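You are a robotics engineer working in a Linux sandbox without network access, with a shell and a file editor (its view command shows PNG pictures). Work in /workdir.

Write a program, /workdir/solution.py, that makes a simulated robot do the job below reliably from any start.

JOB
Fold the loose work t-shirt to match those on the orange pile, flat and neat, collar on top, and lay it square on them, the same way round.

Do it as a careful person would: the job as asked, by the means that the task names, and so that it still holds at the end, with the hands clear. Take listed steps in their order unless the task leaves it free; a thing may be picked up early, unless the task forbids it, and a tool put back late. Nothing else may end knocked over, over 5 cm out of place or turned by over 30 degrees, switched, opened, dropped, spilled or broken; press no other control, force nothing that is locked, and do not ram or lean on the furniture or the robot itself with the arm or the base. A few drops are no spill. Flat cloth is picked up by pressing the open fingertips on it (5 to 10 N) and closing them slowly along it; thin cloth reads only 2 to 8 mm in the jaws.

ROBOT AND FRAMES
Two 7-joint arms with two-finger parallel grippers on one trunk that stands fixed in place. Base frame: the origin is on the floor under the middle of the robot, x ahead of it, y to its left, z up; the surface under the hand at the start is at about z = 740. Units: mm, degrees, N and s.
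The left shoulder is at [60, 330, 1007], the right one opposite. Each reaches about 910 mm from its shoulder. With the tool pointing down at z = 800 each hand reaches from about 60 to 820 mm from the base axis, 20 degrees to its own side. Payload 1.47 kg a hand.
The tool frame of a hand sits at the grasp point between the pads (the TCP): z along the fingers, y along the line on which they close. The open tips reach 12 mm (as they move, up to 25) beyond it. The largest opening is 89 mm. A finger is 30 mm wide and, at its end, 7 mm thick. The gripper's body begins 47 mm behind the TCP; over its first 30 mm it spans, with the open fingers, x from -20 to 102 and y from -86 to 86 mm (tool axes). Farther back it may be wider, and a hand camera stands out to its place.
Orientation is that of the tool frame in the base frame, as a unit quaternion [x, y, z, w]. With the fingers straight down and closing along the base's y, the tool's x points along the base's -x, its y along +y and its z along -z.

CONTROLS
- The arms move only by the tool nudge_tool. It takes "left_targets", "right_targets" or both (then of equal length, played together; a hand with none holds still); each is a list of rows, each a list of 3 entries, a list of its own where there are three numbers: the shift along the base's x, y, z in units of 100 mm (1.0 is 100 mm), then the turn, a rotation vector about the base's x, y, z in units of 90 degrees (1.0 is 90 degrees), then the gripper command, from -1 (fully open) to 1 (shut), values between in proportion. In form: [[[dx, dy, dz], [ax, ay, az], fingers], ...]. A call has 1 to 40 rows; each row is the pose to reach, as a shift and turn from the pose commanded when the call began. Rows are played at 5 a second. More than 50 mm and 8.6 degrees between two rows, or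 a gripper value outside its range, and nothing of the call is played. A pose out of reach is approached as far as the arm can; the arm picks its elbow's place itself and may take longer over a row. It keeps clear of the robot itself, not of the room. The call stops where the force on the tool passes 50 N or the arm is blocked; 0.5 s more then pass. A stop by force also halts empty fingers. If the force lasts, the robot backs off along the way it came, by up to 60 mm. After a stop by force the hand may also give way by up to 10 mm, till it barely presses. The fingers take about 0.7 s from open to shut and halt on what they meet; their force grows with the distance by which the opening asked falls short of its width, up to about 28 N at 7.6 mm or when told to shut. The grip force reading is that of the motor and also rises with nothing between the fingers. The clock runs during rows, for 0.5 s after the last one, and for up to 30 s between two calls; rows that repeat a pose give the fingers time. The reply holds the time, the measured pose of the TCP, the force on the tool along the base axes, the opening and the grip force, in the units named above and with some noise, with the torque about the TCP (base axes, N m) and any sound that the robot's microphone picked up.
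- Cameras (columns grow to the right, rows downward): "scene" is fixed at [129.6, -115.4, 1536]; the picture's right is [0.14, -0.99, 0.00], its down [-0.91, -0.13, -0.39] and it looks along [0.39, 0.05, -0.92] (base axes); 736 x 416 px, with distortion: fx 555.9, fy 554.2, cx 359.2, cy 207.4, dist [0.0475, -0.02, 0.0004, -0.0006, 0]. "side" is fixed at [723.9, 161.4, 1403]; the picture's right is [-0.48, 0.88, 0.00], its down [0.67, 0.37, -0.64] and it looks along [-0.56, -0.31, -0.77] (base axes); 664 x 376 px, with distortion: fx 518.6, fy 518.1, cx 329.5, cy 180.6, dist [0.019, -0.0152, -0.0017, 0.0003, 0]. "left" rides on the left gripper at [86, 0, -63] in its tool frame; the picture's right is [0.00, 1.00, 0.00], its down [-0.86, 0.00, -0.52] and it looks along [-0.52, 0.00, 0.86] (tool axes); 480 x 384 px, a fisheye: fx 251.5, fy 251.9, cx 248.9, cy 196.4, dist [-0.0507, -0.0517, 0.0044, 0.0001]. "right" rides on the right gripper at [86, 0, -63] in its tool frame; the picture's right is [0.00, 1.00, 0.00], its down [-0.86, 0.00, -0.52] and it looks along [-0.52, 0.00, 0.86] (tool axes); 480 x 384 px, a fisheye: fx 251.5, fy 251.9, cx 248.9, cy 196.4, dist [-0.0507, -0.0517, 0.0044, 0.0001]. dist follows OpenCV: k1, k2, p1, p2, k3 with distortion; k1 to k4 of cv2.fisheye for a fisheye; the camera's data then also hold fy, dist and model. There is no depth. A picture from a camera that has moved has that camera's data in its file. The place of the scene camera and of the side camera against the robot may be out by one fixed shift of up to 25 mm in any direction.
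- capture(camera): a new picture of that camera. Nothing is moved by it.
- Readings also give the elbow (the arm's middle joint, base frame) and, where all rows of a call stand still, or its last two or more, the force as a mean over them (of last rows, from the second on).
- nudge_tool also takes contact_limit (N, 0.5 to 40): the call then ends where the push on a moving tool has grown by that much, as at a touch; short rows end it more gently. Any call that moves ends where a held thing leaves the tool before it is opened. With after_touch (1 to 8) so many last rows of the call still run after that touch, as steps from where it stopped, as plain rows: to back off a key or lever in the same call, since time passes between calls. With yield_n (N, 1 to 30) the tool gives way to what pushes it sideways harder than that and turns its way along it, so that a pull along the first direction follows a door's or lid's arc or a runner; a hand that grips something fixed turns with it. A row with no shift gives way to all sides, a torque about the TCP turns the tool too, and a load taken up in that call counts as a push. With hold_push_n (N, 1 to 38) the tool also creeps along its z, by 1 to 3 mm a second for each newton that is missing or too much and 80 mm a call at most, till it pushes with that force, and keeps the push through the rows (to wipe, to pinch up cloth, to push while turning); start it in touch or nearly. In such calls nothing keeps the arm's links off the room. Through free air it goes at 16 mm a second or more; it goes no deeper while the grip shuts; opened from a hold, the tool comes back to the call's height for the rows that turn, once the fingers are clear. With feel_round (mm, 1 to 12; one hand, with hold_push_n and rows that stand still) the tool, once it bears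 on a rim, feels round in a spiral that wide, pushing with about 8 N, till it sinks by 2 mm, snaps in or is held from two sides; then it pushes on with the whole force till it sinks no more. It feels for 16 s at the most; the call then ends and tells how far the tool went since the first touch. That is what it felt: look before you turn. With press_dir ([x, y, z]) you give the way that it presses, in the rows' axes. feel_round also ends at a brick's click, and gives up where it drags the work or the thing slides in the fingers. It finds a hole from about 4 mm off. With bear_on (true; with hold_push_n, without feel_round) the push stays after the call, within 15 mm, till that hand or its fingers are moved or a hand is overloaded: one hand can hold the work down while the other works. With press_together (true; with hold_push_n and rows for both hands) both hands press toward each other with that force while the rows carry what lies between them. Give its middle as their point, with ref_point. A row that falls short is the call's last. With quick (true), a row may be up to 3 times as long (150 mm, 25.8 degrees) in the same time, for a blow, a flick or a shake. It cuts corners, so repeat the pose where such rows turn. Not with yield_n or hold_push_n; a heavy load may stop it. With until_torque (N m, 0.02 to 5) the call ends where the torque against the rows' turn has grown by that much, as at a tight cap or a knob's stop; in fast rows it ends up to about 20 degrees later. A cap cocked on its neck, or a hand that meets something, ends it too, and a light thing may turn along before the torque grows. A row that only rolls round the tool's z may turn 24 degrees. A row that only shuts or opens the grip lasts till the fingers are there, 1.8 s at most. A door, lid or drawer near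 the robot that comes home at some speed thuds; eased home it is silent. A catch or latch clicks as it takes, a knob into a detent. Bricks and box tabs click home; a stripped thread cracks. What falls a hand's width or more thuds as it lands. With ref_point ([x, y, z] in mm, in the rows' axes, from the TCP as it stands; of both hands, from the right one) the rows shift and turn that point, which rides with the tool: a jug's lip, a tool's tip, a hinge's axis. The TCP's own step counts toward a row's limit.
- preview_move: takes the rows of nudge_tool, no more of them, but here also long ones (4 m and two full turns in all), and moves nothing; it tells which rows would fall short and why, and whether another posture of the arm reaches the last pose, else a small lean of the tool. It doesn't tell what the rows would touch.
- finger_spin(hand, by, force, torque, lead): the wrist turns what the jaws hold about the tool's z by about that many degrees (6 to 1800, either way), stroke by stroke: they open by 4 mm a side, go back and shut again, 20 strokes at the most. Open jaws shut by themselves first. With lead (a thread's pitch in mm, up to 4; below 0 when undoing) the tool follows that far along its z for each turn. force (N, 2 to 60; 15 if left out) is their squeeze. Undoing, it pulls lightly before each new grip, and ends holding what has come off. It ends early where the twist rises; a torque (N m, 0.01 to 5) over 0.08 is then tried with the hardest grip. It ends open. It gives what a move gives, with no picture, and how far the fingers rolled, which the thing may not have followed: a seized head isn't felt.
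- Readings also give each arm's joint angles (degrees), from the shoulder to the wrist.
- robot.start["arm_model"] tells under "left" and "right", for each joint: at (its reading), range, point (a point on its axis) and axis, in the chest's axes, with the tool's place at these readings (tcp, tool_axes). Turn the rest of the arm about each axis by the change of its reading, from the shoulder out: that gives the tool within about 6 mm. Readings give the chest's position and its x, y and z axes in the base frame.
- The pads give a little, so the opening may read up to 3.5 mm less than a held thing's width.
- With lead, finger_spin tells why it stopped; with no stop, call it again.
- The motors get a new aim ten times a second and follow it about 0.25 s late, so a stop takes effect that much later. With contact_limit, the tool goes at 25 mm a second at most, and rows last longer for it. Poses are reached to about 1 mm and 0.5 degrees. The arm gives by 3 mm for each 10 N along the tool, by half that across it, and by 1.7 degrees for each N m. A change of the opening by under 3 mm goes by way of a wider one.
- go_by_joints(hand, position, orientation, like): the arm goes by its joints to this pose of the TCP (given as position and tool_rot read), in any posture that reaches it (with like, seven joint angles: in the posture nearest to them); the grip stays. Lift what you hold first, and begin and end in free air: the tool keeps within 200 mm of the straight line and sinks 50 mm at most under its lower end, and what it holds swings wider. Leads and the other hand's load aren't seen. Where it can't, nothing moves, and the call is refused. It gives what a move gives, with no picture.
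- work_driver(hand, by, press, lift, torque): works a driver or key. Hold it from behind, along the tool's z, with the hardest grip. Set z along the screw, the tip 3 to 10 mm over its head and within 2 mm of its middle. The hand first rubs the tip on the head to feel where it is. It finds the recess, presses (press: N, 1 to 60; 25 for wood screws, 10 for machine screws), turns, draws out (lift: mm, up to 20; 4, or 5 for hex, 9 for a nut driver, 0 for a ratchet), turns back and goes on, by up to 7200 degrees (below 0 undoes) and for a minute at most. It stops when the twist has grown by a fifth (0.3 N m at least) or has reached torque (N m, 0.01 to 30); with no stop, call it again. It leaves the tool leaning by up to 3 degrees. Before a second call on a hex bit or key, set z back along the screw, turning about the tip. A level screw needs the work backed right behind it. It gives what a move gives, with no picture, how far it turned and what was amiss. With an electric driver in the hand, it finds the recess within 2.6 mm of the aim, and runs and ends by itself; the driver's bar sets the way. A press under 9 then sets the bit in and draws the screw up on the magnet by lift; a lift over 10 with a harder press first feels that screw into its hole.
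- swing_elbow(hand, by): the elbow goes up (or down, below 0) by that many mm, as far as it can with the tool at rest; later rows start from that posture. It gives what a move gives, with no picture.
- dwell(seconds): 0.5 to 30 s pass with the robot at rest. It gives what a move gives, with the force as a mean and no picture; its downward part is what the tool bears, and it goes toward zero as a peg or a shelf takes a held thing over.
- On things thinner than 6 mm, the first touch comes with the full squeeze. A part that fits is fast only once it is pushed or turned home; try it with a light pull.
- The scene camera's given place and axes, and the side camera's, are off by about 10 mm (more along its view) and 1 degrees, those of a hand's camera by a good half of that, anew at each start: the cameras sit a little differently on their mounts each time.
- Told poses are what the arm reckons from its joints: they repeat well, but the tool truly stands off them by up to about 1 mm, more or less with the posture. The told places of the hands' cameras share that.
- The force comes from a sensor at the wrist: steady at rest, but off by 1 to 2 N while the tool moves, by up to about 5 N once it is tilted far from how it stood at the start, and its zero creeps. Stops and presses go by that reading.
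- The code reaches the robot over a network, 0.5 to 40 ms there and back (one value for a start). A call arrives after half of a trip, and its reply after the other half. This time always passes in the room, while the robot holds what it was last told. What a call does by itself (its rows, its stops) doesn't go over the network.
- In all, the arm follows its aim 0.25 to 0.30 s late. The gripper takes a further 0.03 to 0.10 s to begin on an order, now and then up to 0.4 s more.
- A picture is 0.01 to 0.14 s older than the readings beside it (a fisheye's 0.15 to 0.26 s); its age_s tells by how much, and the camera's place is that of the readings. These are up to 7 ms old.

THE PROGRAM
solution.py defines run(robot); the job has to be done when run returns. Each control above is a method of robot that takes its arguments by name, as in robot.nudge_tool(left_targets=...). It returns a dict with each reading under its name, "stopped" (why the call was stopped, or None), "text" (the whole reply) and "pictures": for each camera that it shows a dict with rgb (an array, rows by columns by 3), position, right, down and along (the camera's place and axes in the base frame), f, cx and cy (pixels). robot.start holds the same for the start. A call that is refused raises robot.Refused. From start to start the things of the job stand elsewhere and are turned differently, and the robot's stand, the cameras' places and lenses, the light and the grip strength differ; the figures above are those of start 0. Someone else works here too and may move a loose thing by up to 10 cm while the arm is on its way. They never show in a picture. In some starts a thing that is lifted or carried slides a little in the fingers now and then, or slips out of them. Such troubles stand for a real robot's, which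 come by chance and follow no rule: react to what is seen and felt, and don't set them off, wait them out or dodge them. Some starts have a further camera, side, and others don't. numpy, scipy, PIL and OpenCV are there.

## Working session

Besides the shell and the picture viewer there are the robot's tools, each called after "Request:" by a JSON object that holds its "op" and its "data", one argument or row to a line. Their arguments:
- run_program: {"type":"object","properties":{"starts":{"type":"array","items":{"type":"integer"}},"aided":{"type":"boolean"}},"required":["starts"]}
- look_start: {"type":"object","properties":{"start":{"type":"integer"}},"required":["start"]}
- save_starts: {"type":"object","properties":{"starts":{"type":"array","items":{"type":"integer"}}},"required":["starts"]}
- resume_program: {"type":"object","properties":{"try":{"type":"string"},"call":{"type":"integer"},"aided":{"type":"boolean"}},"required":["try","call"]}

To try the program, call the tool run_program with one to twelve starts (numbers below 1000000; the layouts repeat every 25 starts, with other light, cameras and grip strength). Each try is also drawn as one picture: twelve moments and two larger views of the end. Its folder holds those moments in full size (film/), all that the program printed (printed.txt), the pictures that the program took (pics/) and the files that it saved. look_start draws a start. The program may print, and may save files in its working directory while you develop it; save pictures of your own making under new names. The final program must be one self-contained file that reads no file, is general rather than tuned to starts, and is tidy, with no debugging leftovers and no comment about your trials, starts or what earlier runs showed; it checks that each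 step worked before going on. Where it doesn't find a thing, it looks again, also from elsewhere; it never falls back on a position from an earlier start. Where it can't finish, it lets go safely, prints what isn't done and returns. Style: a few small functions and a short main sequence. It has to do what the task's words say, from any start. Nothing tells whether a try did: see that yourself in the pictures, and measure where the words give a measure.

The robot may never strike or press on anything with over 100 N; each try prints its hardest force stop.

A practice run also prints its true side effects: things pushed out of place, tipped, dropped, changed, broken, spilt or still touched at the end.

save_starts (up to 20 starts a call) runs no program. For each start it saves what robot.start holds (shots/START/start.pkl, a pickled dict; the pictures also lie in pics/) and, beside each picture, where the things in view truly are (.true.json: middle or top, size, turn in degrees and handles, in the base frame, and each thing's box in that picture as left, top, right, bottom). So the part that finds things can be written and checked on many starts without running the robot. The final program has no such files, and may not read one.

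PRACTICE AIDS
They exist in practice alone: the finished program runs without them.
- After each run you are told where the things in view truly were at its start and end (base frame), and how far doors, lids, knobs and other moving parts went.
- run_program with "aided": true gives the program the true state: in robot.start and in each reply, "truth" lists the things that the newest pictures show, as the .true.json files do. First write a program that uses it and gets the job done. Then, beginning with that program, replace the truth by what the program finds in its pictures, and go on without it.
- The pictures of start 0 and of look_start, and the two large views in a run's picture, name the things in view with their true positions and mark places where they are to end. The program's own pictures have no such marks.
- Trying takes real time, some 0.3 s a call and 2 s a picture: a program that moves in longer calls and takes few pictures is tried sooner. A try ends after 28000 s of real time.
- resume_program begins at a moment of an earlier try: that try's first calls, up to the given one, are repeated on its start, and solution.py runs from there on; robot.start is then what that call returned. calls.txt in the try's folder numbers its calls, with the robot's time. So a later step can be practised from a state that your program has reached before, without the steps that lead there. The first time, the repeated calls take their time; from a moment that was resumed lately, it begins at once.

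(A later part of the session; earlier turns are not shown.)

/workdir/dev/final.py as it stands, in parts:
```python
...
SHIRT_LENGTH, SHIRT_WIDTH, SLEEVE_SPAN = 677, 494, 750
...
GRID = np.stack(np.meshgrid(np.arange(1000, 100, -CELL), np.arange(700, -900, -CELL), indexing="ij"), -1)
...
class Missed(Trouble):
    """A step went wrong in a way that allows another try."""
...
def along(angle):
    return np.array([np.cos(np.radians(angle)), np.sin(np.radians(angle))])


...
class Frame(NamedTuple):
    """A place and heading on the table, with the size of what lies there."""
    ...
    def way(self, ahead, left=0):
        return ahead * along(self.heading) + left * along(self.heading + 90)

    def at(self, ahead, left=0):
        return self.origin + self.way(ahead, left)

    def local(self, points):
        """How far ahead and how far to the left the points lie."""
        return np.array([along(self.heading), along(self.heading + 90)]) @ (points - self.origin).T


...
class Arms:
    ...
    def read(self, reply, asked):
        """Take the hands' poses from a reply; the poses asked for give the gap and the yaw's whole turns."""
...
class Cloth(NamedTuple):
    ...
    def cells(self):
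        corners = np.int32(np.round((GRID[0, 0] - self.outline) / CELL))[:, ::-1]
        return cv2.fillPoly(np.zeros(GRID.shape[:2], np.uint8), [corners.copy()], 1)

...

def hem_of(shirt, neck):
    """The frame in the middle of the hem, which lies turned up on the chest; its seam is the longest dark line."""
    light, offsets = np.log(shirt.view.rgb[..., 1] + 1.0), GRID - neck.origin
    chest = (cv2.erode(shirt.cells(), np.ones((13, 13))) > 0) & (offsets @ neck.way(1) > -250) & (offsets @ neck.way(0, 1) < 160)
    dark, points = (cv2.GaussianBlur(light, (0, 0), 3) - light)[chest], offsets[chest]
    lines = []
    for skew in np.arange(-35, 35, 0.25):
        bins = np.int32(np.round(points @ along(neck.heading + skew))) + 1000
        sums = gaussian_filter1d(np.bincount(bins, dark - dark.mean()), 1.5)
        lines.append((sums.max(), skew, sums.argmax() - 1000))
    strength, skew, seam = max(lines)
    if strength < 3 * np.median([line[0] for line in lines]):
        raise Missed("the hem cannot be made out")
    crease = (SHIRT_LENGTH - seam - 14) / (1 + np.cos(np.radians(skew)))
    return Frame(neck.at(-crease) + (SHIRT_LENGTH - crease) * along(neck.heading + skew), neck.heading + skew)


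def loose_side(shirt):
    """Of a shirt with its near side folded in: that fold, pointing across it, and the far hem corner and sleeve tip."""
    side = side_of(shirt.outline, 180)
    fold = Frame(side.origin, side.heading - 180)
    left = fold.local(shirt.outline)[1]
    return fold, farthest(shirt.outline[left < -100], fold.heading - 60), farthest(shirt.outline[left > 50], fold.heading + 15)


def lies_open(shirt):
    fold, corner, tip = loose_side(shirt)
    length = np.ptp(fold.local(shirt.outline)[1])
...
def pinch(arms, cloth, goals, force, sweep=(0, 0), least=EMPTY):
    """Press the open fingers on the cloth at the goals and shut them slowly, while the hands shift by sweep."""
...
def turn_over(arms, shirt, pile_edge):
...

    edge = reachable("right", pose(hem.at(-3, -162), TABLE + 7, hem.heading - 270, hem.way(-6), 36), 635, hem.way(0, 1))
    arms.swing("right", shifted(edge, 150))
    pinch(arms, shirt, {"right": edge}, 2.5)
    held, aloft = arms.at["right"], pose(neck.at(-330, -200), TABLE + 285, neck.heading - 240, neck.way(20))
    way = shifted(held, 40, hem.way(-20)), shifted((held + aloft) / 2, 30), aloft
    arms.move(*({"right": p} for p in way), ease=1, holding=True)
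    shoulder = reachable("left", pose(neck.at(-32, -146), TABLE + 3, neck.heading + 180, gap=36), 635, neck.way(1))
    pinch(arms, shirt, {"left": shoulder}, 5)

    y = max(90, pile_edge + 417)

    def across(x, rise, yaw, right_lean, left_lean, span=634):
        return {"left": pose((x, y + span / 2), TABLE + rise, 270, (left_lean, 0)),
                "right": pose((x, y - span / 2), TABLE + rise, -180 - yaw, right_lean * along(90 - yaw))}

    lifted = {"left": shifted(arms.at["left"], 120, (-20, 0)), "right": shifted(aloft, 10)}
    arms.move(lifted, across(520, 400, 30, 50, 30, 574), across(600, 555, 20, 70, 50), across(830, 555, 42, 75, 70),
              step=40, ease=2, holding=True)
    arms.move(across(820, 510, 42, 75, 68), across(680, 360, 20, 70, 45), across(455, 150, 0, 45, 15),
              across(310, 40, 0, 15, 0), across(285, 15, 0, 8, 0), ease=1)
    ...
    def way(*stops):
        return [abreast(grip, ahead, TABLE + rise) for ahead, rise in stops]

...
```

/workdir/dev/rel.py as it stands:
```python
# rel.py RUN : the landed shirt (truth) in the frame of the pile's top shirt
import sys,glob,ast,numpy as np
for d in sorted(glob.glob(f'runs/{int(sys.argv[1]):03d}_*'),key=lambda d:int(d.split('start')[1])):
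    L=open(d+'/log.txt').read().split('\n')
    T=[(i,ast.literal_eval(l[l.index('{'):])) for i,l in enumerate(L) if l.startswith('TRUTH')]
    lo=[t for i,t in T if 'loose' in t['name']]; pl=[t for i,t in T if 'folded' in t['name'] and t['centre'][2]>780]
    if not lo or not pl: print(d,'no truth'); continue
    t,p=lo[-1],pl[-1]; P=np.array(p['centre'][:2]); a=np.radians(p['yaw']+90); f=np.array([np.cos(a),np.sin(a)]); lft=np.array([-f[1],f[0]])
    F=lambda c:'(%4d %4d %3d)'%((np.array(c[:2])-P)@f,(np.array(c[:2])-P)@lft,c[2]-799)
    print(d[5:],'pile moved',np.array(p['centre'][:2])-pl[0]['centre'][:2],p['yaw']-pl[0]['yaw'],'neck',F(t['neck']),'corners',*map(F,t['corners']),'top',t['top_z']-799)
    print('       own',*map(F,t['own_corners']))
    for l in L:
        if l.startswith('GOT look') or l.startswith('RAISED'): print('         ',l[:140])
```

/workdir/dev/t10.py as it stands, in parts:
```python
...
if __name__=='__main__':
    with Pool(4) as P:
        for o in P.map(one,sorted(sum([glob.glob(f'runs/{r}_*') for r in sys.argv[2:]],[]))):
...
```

```bash
cd /workdir; cp dev/final.py dev/final_c.py; python3 - <<'P'
s=open('dev/final.py').read()
a=s.index('def hem_of'); b=s.index('def loose_side')
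s=s[:a]+'''def hem_of(shirt, neck):
    """The frame in the middle of the hem, which lies turned up on the chest.

    Its seam is the longest dark line near where the crease says it should be.
    """
    def turned_up(crease, skew):
        return Frame(neck.at(-crease) + (SHIRT_LENGTH - crease) * along(neck.heading + skew), neck.heading + skew)

    ahead, left = neck.local(shirt.outline)
    near = (ahead < -200) & (abs(left) < 180)
    slope, offset = np.polyfit(left[near], -ahead[near], 1)
    rough = turned_up(offset, 2 * np.degrees(np.arctan(slope)))
    light, offsets = np.log(shirt.view.rgb[..., 1] + 1.0), GRID - neck.origin
    chest = (cv2.erode(shirt.cells(), np.ones((13, 13))) > 0) & (offsets @ neck.way(1) > -250) & (offsets @ neck.way(0, 1) < 160)
    dark, points = (cv2.GaussianBlur(light, (0, 0), 3) - light)[chest], offsets[chest]
    lines = []
    for skew in np.arange(-35, 35, 0.25):
        bins = np.int32(np.round(points @ along(neck.heading + skew))) + 1000
        sums = gaussian_filter1d(np.bincount(bins, dark - dark.mean()), 1.5)
        seam = sums.argmax() - 1000
        lines.append((sums.max(), turned_up((SHIRT_LENGTH - seam - 14) / (1 + np.cos(np.radians(skew))), skew)))
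    strength, hem = max(lines, key=lambda line: line[0])
    print("   DBG", np.round([hem.heading - rough.heading, *hem.local(rough.origin), strength / np.median([line[0] for line in lines])], 1))
    return hem


'''+s[b:]
open('dev/trial.py','w').write(s)
P
python3 dev/t10.py trial 037 038 040 032 033 036 2>&1 | grep DBG | tr -d '[]' | awk '{print $2,$3,$4,$5}' | sort -n | awk '{printf "%s | ", $0; if (NR%6==0) print ""}'
```

```text
-2.3 17.2 8.9 6. | -2.3 24.3 8.4 3.8 | -2.1 10.4 9.2 6.8 | -1.9 17. 7.1 6.5 | -1.8 24.3 5.2 7.8 | -1.8 8.7 7.6 7.1 | 
-1.6 16.9 5.3 6.3 | -1.6 18.3 5.3 6. | -1.5 8.2 6.1 6. | -1.3 15.4 4.1 6.6 | -1.3 25.1 2.8 7.5 | -1.3 5.1 5.8 7.6 | 
-1.2 23.5 2.6 7. | -1.2 23.5 2.6 7.4 | -1.2 31.1 0.2 4.7 | -1.2 9.2 4.7 6. | -1. 6.1 4. 6.6 | -0.9 13.2 2.3 8.7 | 
-0.9 22.8 0.6 7.7 | -0.9 7.4 3.5 7.3 | -0.8 -3.5 4.7 8.6 | -0.8 -3.5 4.9 9.5 | -0.7 11.4 1.5 6.8 | -0.7 14.8 0.9 5.2 | 
-0.7 16.4 0.4 4.8 | -0.7 17.4 0.8 7.7 | -0.7 18.7 0.2 8.3 | -0.7 24.5 -0.5 7.8 | -0.6 16.5 0.5 8.4 | -0.5 -3.4 3.2 9.4 | 
-0.5 0.7 2.7 8.2 | -0.5 10.7 0.7 7.3 | -0.5 15.2 -0.2 6.1 | -0.5 3.8 1.8 6.6 | -0.5 4.8 1.7 6.4 | -0.5 5.3 1.7 6.9 | 
-0.5 5.5 1.5 7.9 | -0.4 12.5 -0.1 7.8 | -0.4 14.9 -0.7 4.6 | -0.4 15. -0.7 5.3 | -0.4 18.7 -1.2 8. | -0.4 2.2 1.7 6.6 | 
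-0.4 22.2 -1.9 8.3 | -0.4 24.3 -2. 8.4 | -0.4 5.3 1.1 7.7 | -0.4 6.3 1.2 8.1 | -0.4 8.1 0.9 7.4 | -0.4 8.3 0.4 7.9 | 
-0.3 -8.4 2.8 7.8 | -0.3 2.9 1.2 8.4 | -0.3 3.3 1.1 7.9 | -0.3 4.3 0.7 8.2 | -0.3 4.6 1. 7.5 | -0.2 1.9 0.7 6. | 
-0.2 3.3 0.6 7.9 | -0.1 14.2 -2. 6.5 | -0.1 2.6 -0.1 10.3 | -0.1 4.3 -0. 8.2 | -0.1 5.4 -0.7 7.6 | -0.1 8.8 -1. 7.8 | 
-0.1 9.4 -1. 6.8 | -0. -0.2 0.1 8.9 | -0. 15.7 -2.6 7.7 | -0. 2.7 -0.5 9.8 | 0. 13.4 -2.4 8.8 | 0. 15.5 -2.9 8. | 
skew -12.0 2*crease -21.3 | 0.1 -0.6 -0.4 8.1 | 0.1 -2.8 0.2 7.8 | 0.1 11.1 -2.7 7.2 | 0.1 17.3 -3.5 7.8 | 0.1 18.2 -3.7 7.9 | 
0.2 12.3 -3.1 8.3 | 0.2 12.3 -3.3 8.4 | 0.2 2.1 -1.2 6.8 | 0.2 20.1 -4.4 7.9 | 0.2 6.1 -2. 8.1 | 0.3 -1. -1.4 7.6 | 
0.3 -1.2 -1.2 7.5 | 0.3 -1.9 -1.3 7. | 0.3 23.6 -5.6 8.4 | 0.4 15.9 -4.9 7.3 | 0.4 6.6 -3.1 8.3 | 0.5 14.7 -5.1 7.6 | 
0.6 10.5 -4.9 7.3 | 0.6 25. -8. 5.2 | 7.4 -88.9 -44.3 3.9 | 7.8 -70.9 -46.6 4. | 8.5 -85.9 -50.6 4.5 | 8.8 -95.2 -52.2 3.7 | 
9.1 -61.3 -52.3 3.9 | 9.2 -123. -58. 3.7 | 9.2 -97.4 -53.8 4.3 | 9.4 -97.3 -54.8 4.8 | 9.8 -64.7 -56.1 4.3 | 10.3 -86.1 -59. 5.7 | 
10.4 -12.5 -50.1 3.8 | 10.4 -71.1 -58.8 4.2 | 10.4 -83.5 -59. 3.1 | 10.4 -84.4 -60. 5.3 | 10.4 -87.8 -59.7 3.9 | 10.4 -92.7 -59.5 4.8 | 
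10.4 -93.9 -59.8 3.8 | 10.5 -0.8 -50.3 3.9 | 10.6 -83.1 -60.6 4.5 | 10.6 -90.4 -60.9 4.5 | 10.7 -100. -61.2 4.3 | 10.7 -11.3 -51.4 3.3 | 
10.7 -113.3 -61.5 4.4 | 10.7 -88.7 -61.3 3.8 | 10.8 -82.1 -61.7 4.2 | 10.8 -98.1 -61.6 3.9 | 11. -89.7 -62.8 4.2 | 11.1 -94.9 -63.5 3.8 | 
11.2 -101.2 -63.6 5.1 | 11.2 -94.9 -63.4 4.7 | 11.3 -100.1 -64.1 3.3 | 11.3 -81.5 -64.3 5.4 | 11.3 -84.2 -64.1 5. | 11.3 -89. -63.8 4.7 | 
11.4 -100.6 -64.7 4.9 | 11.5 -100.4 -64.7 4.6 | 11.6 -89.1 -65.4 5. | 11.7 -100.9 -66.4 5.2 | 11.7 -85. -66. 3.3 | 11.8 -100. -66.3 4.2 | 
11.8 -83.7 -66.7 4.4 | 11.9 -9.5 -56.7 4.6 | 11.9 -95.3 -66.7 4. | 12. -104.3 -67.3 3.4 | 12.1 -82.9 -67.9 4.3 | 12.1 -88.4 -67.8 4.5 | 
12.2 -82.6 -68.3 5.3 | 12.2 -87.7 -68.6 4.2 | 12.3 -103.6 -70.4 4.5 | 12.3 -109.2 -68.7 5. | 12.4 -103.7 -69.5 4.9 | 12.4 -13. -59.3 4.1 | 
12.6 -21.3 -60.4 3.6 | 12.7 -89.5 -71. 3.6 | 12.7 -94.8 -70.8 4.2 | 12.8 -100.6 -71. 4.7 | 13.2 -4.6 -62.1 4.6 | 13.3 -116.2 -73.1 4. | 
13.5 113. -106.7 3.7 | 13.7 -103.2 -75.4 3.7 | 19.4 150. -156.7 2.2 | 19.5 150.7 -157.3 2.4 | 32.4 -171.2 -145.3 3.2 | 33.1 -184.4 -142.4 2.9 | 
```

```bash
cd /workdir; python3 - <<'P'
s=open('dev/final.py').read()
a=s.index('def hem_of'); b=s.index('def loose_side')
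s=s[:a]+'''def dark_lines(shirt, neck):
    """For each slant, the darkest line across the chest: how clear it is, its slant and how far ahead of the neck it lies."""
    light, offsets = np.log(shirt.view.rgb[..., 1] + 1.0), GRID - neck.origin
    chest = (cv2.erode(shirt.cells(), np.ones((13, 13))) > 0) & (offsets @ neck.way(1) > -250) & (offsets @ neck.way(0, 1) < 160)
    dark, points = (cv2.GaussianBlur(light, (0, 0), 3) - light)[chest], offsets[chest]
    lines = []
    for slant in np.arange(-35, 35, 0.25):
        bins = np.int32(np.round(points @ along(neck.heading + slant))) + 1000
        sums = gaussian_filter1d(np.bincount(bins, dark - dark.mean()), 1.5)
        lines.append((sums.max(), slant, sums.argmax() - 1000))
    usual = np.median([line[0] for line in lines])
    return [(strength / usual, slant, ahead) for strength, slant, ahead in sorted(lines, reverse=True)]


def hem_of(shirt, neck):
    """The frame in the middle of the hem, which lies turned up on the chest; its seam is a dark line that fits the crease."""
    ahead, left = neck.local(shirt.outline)
    near = (ahead < -200) & (abs(left) < 180)
    slope, depth = np.polyfit(left[near], -ahead[near], 1)
    for clarity, slant, seam in dark_lines(shirt, neck):
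        crease = (SHIRT_LENGTH - seam - 14) / (1 + np.cos(np.radians(slant)))
        if clarity > 2 and abs(slant - 2 * np.degrees(np.arctan(slope))) < 6 and abs(crease - depth - 5) < 22:
            print("   DBG", np.round([clarity, slant - 2 * np.degrees(np.arctan(slope)), crease - depth], 1))
            return Frame(neck.at(-crease) + (SHIRT_LENGTH - crease) * along(neck.heading + slant), neck.heading + slant)
    raise Missed("the hem cannot be made out")


'''+s[b:]
open('dev/trial.py','w').write(s)
P
sed -i 's/with Pool(4) as P:/with Pool(1) as P:/' dev/t10.py
python3 -u dev/t10.py trial 037 038 040 032 033 036 029 > /tmp/b.txt 2>&1;  grep DBG /tmp/b.txt | tr -d '[]' | awk '{print $2,$3,$4}' | sort -n | awk '{printf "%s | ", $0; if (NR%9==0) print ""}'; echo
python3 -u dev/t10.py final 037 038 040 032 033 036 029 > /tmp/a.txt 2>&1
diff <(grep -v DBG /tmp/b.txt | grep -v "skew -") <(grep -v "skew -" /tmp/a.txt) | grep -v "^[0-9-]" | grep -v "cannot"; echo; grep -c "skew -" /tmp/b.txt; grep "040_start1[01][68]" /tmp/b.txt; grep cannot /tmp/b.txt | grep "039_left\|05._left"
```

```text
2.2 5.8 8.6 | 2.3 -5.8 4.8 | 2.8 5.9 0.8 | 3.8 -2.3 12.6 | 4.6 -0.4 7.7 | 4.7 -1.2 16.2 | 4.8 -0.7 8.5 | 5.2 -0.7 7.7 | 5.2 0.6 13. | 
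5.3 -0.4 7.8 | 6. -0.2 1. | 6. -1.2 4.8 | 6. -1.5 4.3 | 6. -1.6 9.5 | 6. -2.3 9. | 6.1 -0.5 7.8 | 6.3 -1.6 8.8 | 6.4 -0.5 2.5 | 
6.5 -0.1 7.3 | 6.5 -1.9 8.9 | 6.6 -0.4 1.2 | 6.6 -0.5 2. | 6.6 -1. 3.2 | 6.6 -1.3 8. | 6.8 -0.1 4.8 | 6.8 -0.7 5.9 | 6.8 -2.1 5.5 | 
6.8 0.2 1.1 | 6.9 -0.5 2.7 | 7. -1.2 12.1 | 7. 0.3 -1. | 7.1 -1.8 4.6 | 7.2 0.1 5.7 | 7.3 -0.5 5.5 | 7.3 -0.9 3.8 | 7.3 0.4 8.2 | 
7.3 0.6 5.4 | 7.4 -0.4 4.2 | 7.4 -1.2 12.1 | 7.5 -0.3 2.4 | 7.5 -1.3 13. | 7.5 0.3 -0.6 | 7.6 -0.1 2.8 | 7.6 -0.6 1.4 | 7.6 -1.3 2.7 | 
7.6 0.3 -0.5 | 7.6 0.5 7.6 | 7.7 -0. 8.1 | 7.7 -0.4 2.7 | 7.7 -0.7 9. | 7.7 -0.9 11.8 | 7.7 0. 7.2 | 7.8 -0.1 4.5 | 7.8 -0.3 -4.3 | 
7.8 -0.4 6.4 | 7.8 -0.7 12.6 | 7.8 -1.8 12.6 | 7.8 0.1 -1.5 | 7.8 0.1 8.9 | 7.9 -0.2 1.7 | 7.9 -0.3 1.7 | 7.9 -0.4 4.3 | 7.9 -0.5 2.8 | 
7.9 0.1 9.4 | 7.9 0.2 10.3 | 8. -0.4 9.7 | 8. 0. 8. | 8.1 -0.4 3.2 | 8.1 -0.8 6.8 | 8.1 0.1 -0.3 | 8.1 0.2 3.2 | 8.2 -0.1 2.2 | 
8.2 -0.3 2.2 | 8.2 -0.5 0.4 | 8.3 -0.4 11.4 | 8.3 -0.7 9.7 | 8.3 0.2 6.3 | 8.3 0.4 3.4 | 8.4 -0.3 1.5 | 8.4 -0.4 12.5 | 8.4 -0.6 8.5 | 
8.4 0.2 6.3 | 8.4 0.3 12.2 | 8.5 0. 7.8 | 8.6 -0.8 -1.8 | 8.6 0.2 7. | 8.7 -0.9 6.8 | 8.8 0. 6.9 | 8.9 -0. -0.1 | 9.4 -0.5 -1.8 | 
9.5 -0.8 -1.8 | 9.8 -0. 1.4 | 10.3 -0.1 1.3 | 
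> 033_start104/pics/068_left.png skew 8.2 2*crease -24.1 diff 32.3  dist 388  hem-pred [-171. -145.] origin [648.1 188.5]
< 040_start116/pics/056_left.png skew 13.5 2*crease 26.4 diff -12.9  dist 359  hem-pred [28. 67.] origin [548.  130.5]
> 040_start116/pics/056_left.png skew 32.8 2*crease 26.4 diff 6.3  dist 359  hem-pred [144. -78.] origin [396.8 191.4]

2
040_start108/pics/039_left.png skew 19.8 2*crease 27.7 diff -7.9  dist 358  hem-pred [41. 36.] origin [579.9 122.8]
040_start108/pics/064_left.png the hem cannot be made out
040_start108/pics/069_left.png the hem cannot be made out
040_start116/pics/039_left.png skew 19.8 2*crease 27.4 diff -7.6  dist 366  hem-pred [27. 36.] origin [531.3 157.3]
040_start116/pics/056_left.png skew 13.5 2*crease 26.4 diff -12.9  dist 359  hem-pred [28. 67.] origin [548.  130.5]
040_start118/pics/039_left.png skew 20.0 2*crease 26.9 diff -6.9  dist 360  hem-pred [41. 31.] origin [562.6 108.3]
040_start118/pics/068_left.png the hem cannot be made out
```

```bash
cd /workdir; grep -v '   DBG' dev/trial.py > dev/final.py; python3 - <<'P'
s=open('dev/final.py').read()
a='''    pinch(arms, shirt, {"left": shoulder}, 5)
'''
assert s.count(a)==1
s=s.replace(a,'''    try:
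        pinch(arms, shirt, {"left": shoulder}, 5)
    except Missed:
        pinch(arms, shirt, {"left": shoulder}, 8)
''')
open('dev/final.py','w').write(s)
P
diff dev/final_b.py dev/final.py; cat dev/final.py dev/spy.py dev/inject.py > solution.py; python3 -c "import solution"
```

```text
151a152,154
>     def rest(self):
>         self.read(self.robot.dwell(seconds=0.5), self.at)
> 
154,155c157
<         now = self.at[hand]
<         p = shifted(reachable(hand, p), gap=now[6])
---
>         p = shifted(reachable(hand, p), gap=self.at[hand][6])
163a166,167
>             self.rest()
>             now = self.at[hand]
181,182c185,186
<     def play(self, rows, **options):
<         """Play rows (poses by hand) in one call; returns those that are still to be played."""
---
>     def play(self, rows, again=True, **options):
>         """Play rows (poses by hand) and return those still to be played; a call that breaks off is taken up once more."""
184c188,196
<         reply = self.robot.nudge_tool(**targets, **options)
---
>         try:
>             reply = self.robot.nudge_tool(**targets, **options)
>         except self.robot.Refused as why:
>             self.rest()
>             played = np.argmin([sum(norm(p[:3] - self.at[hand][:3]) for hand, p in row.items()) for row in rows[:40]])
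>             self.trail += [{**self.at, **row} for row in rows[:played]]
>             if not again:
>                 raise Missed(why) from why
>             return self.play(rows[played:], False, **options)
223c235
<         self.read(self.robot.dwell(seconds=0.5), self.at)
---
>         self.rest()
383,384c395,396
< def hem_of(shirt, neck):
<     """The frame in the middle of the hem, which lies turned up on the chest; its seam is the longest dark line."""
---
> def dark_lines(shirt, neck):
>     """For each slant, the darkest line across the chest: how clear it is, its slant and how far ahead of the neck it lies."""
389,390c401,402
<     for skew in np.arange(-35, 35, 0.25):
<         bins = np.int32(np.round(points @ along(neck.heading + skew))) + 1000
---
>     for slant in np.arange(-35, 35, 0.25):
>         bins = np.int32(np.round(points @ along(neck.heading + slant))) + 1000
392,397c404,418
<         lines.append((sums.max(), skew, sums.argmax() - 1000))
<     strength, skew, seam = max(lines)
<     if strength < 3 * np.median([line[0] for line in lines]):
<         raise Missed("the hem cannot be made out")
<     crease = (SHIRT_LENGTH - seam - 14) / (1 + np.cos(np.radians(skew)))
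<     return Frame(neck.at(-crease) + (SHIRT_LENGTH - crease) * along(neck.heading + skew), neck.heading + skew)
---
>         lines.append((sums.max(), slant, sums.argmax() - 1000))
>     usual = np.median([line[0] for line in lines])
>     return [(strength / usual, slant, ahead) for strength, slant, ahead in sorted(lines, reverse=True)]
> 
> 
> def hem_of(shirt, neck):
>     """The frame in the middle of the hem, which lies turned up on the chest; its seam is a dark line that fits the crease."""
>     ahead, left = neck.local(shirt.outline)
>     near = (ahead < -200) & (abs(left) < 180)
>     slope, depth = np.polyfit(left[near], -ahead[near], 1)
>     for clarity, slant, seam in dark_lines(shirt, neck):
>         crease = (SHIRT_LENGTH - seam - 14) / (1 + np.cos(np.radians(slant)))
>         if clarity > 2 and abs(slant - 2 * np.degrees(np.arctan(slope))) < 6 and abs(crease - depth - 5) < 22:
>             return Frame(neck.at(-crease) + (SHIRT_LENGTH - crease) * along(neck.heading + slant), neck.heading + slant)
>     raise Missed("the hem cannot be made out")
501c522,525
<     pinch(arms, shirt, {"left": shoulder}, 5)
---
>     try:
>         pinch(arms, shirt, {"left": shoulder}, 5)
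>     except Missed:
>         pinch(arms, shirt, {"left": shoulder}, 8)
```

Request:
{"op": "run_program", "data": {
  "starts": [108,116],
  "aided": true
}}

```text
start 108: the program ran to its end; ended at 305 s after 163 calls; force stops 0; side effects: none; picture: runs/041_start108/film.png
truly, at the start (base frame, mm): loose work t-shirt middle [496.0, 30.0, 744.0], its own corners (two of the hem, then the upper outer ends) [[505.0, 343.0, 747.0], [689.0, -115.0, 746.0], [588.0, -347.0, 741.0], [561.0, 376.0, 741.0]], the middle of its top edge [706.0, 20.0, 742.0], 64% lying open
truly, at the end (base frame, mm): loose work t-shirt middle [434.0, -573.0, 812.0], its own corners (two of the hem, then the upper outer ends) [[574.0, -457.0, 804.0], [598.0, -636.0, 812.0], [510.0, -532.0, 818.0], [508.0, -611.0, 810.0]], the middle of its top edge [615.0, -533.0, 800.0], 29% lying open; folded orange t-shirt middle [457.0, -566.0, 789.0], turned -82.0 degrees
Done: the shirt lies folded on the pile.

start 116: the program ran to its end; ended at 334 s after 175 calls; force stops 0; side effects: none; picture: runs/041_start116/film.png
truly, at the start (base frame, mm): loose work t-shirt middle [426.0, 75.0, 744.0], its own corners (two of the hem, then the upper outer ends) [[456.0, 388.0, 747.0], [607.0, -83.0, 746.0], [491.0, -307.0, 741.0], [514.0, 417.0, 741.0]], the middle of its top edge [633.0, 50.0, 742.0], 64% lying open
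truly, at the end (base frame, mm): loose work t-shirt middle [465.0, -565.0, 812.0], its own corners (two of the hem, then the upper outer ends) [[624.0, -520.0, 805.0], [598.0, -690.0, 821.0], [523.0, -576.0, 820.0], [557.0, -543.0, 814.0]], the middle of its top edge [647.0, -589.0, 800.0], 29% lying open; folded orange t-shirt middle [490.0, -562.0, 789.0], turned -98.0 degrees
Done: the shirt lies folded on the pile.
```

```bash
cd /workdir; cp dev/final.py solution.py; for d in runs/041_*; do echo $d; grep "MODE\|INJECT\|RAISED\|Error\|crashed" $d/log.txt | cut -c1-150 | tr '\n' ';'; echo; done; python3 dev/rel.py 41 | grep -v "RAISED"; python3 dev/ov.py "04[01]_*" 4 1.15 813 190 770 -800 -290 right:-1
```

```text
runs/041_start108
MODE miss_shoulder;INJECT miss turn_over;
runs/041_start116
MODE slip_hem;INJECT slip turn_over;RAISED turn_over Missed('the cloth slipped out of the fingers');RAISED hem_of Missed('the hem cannot be made out');RAISED turn_over Missed('the hem cannot be made out');
041_start108 pile moved [1. 8.] 1.0 neck ( 161   10   1) corners (-175  130  14) (-174 -140  18) ( 151 -139   7) ( 147  134   4) top 39.0
       own ( 131   91   5) ( 129  -88  13) (  57   26  19) (  44  -51  11)
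          GOT look cloth at [503.  15. 744.] frame [513.6, 10.4, -83.2, 751.0, 336.7]
          GOT look cloth at [510. 111. 744.] frame [459.9, 98.8, -97.7, 717.7, 407.7]
          GOT look cloth at [ 454.  -574.   798.5] frame [453.4, -574.2, 8.4, 351.3, 270.9]
          GOT look cloth at [412. 109. 748.] frame [408.6, 107.6, -89.2, 692.7, 274.8]
          GOT look cloth at [418. 165. 755.] frame [413.5, 164.9, -87.3, 350.8, 271.8]
          GOT look cloth at [ 453.  -574.   798.5] frame [453.2, -573.3, 8.1, 351.9, 270.7]
          GOT look cloth at [ 418.  -342.   798.5] frame [418.3, -340.7, 9.3, 352.0, 269.7]
          GOT look cloth at [ 411.  -343.   813.5] frame [414.9, -341.1, 9.3, 368.6, 276.2]
          GOT look cloth at [ 412.  -341.   813.5] frame [415.2, -340.8, 9.1, 368.4, 276.9]
          GOT look cloth at [ 450.  -569.   813.5] frame [451.5, -567.3, 8.7, 368.2, 277.4]
041_start116 pile moved [5. 9.] 1.0 neck ( 159   -4   1) corners (-164 -148  21) ( 138 -138   6) ( 151  127   7) (-182  123  10) top 42.0
       own ( 126   60   6) ( 124 -111  22) (  34   -9  21) (  63   28  15)
          GOT look cloth at [439.  56. 744.] frame [441.9, 51.5, -83.3, 747.0, 339.8]
          GOT look cloth at [442.  56. 744.] frame [445.7, 51.2, -82.7, 743.2, 334.7]
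          GOT look cloth at [442.  57. 744.] frame [445.6, 52.6, -83.6, 746.3, 334.5]
          GOT look cloth at [495. 108. 744.] frame [464.3, 101.8, -94.0, 719.1, 411.7]
          GOT look cloth at [ 480.  -570.   798.3] frame [482.0, -569.9, -8.4, 351.3, 271.2]
          GOT look cloth at [415. 108. 748.] frame [414.9, 108.2, -89.4, 700.0, 284.5]
          GOT look cloth at [413. 175. 755.] frame [412.3, 173.7, -88.1, 349.8, 279.4]
          GOT look cloth at [ 479.  -569.   798.3] frame [481.6, -569.6, -8.4, 351.5, 271.1]
          GOT look cloth at [ 520.  -276.   798.3] frame [521.6, -275.3, -7.0, 351.4, 270.7]
          GOT look cloth at [ 521.  -274.   813.3] frame [519.9, -279.1, -7.3, 366.2, 283.9]
          GOT look cloth at [ 520.  -276.   813.3] frame [519.0, -278.7, -7.2, 368.3, 284.2]
          GOT look cloth at [ 484.  -564.   813.3] frame [482.5, -567.2, -7.2, 366.4, 284.6]
```

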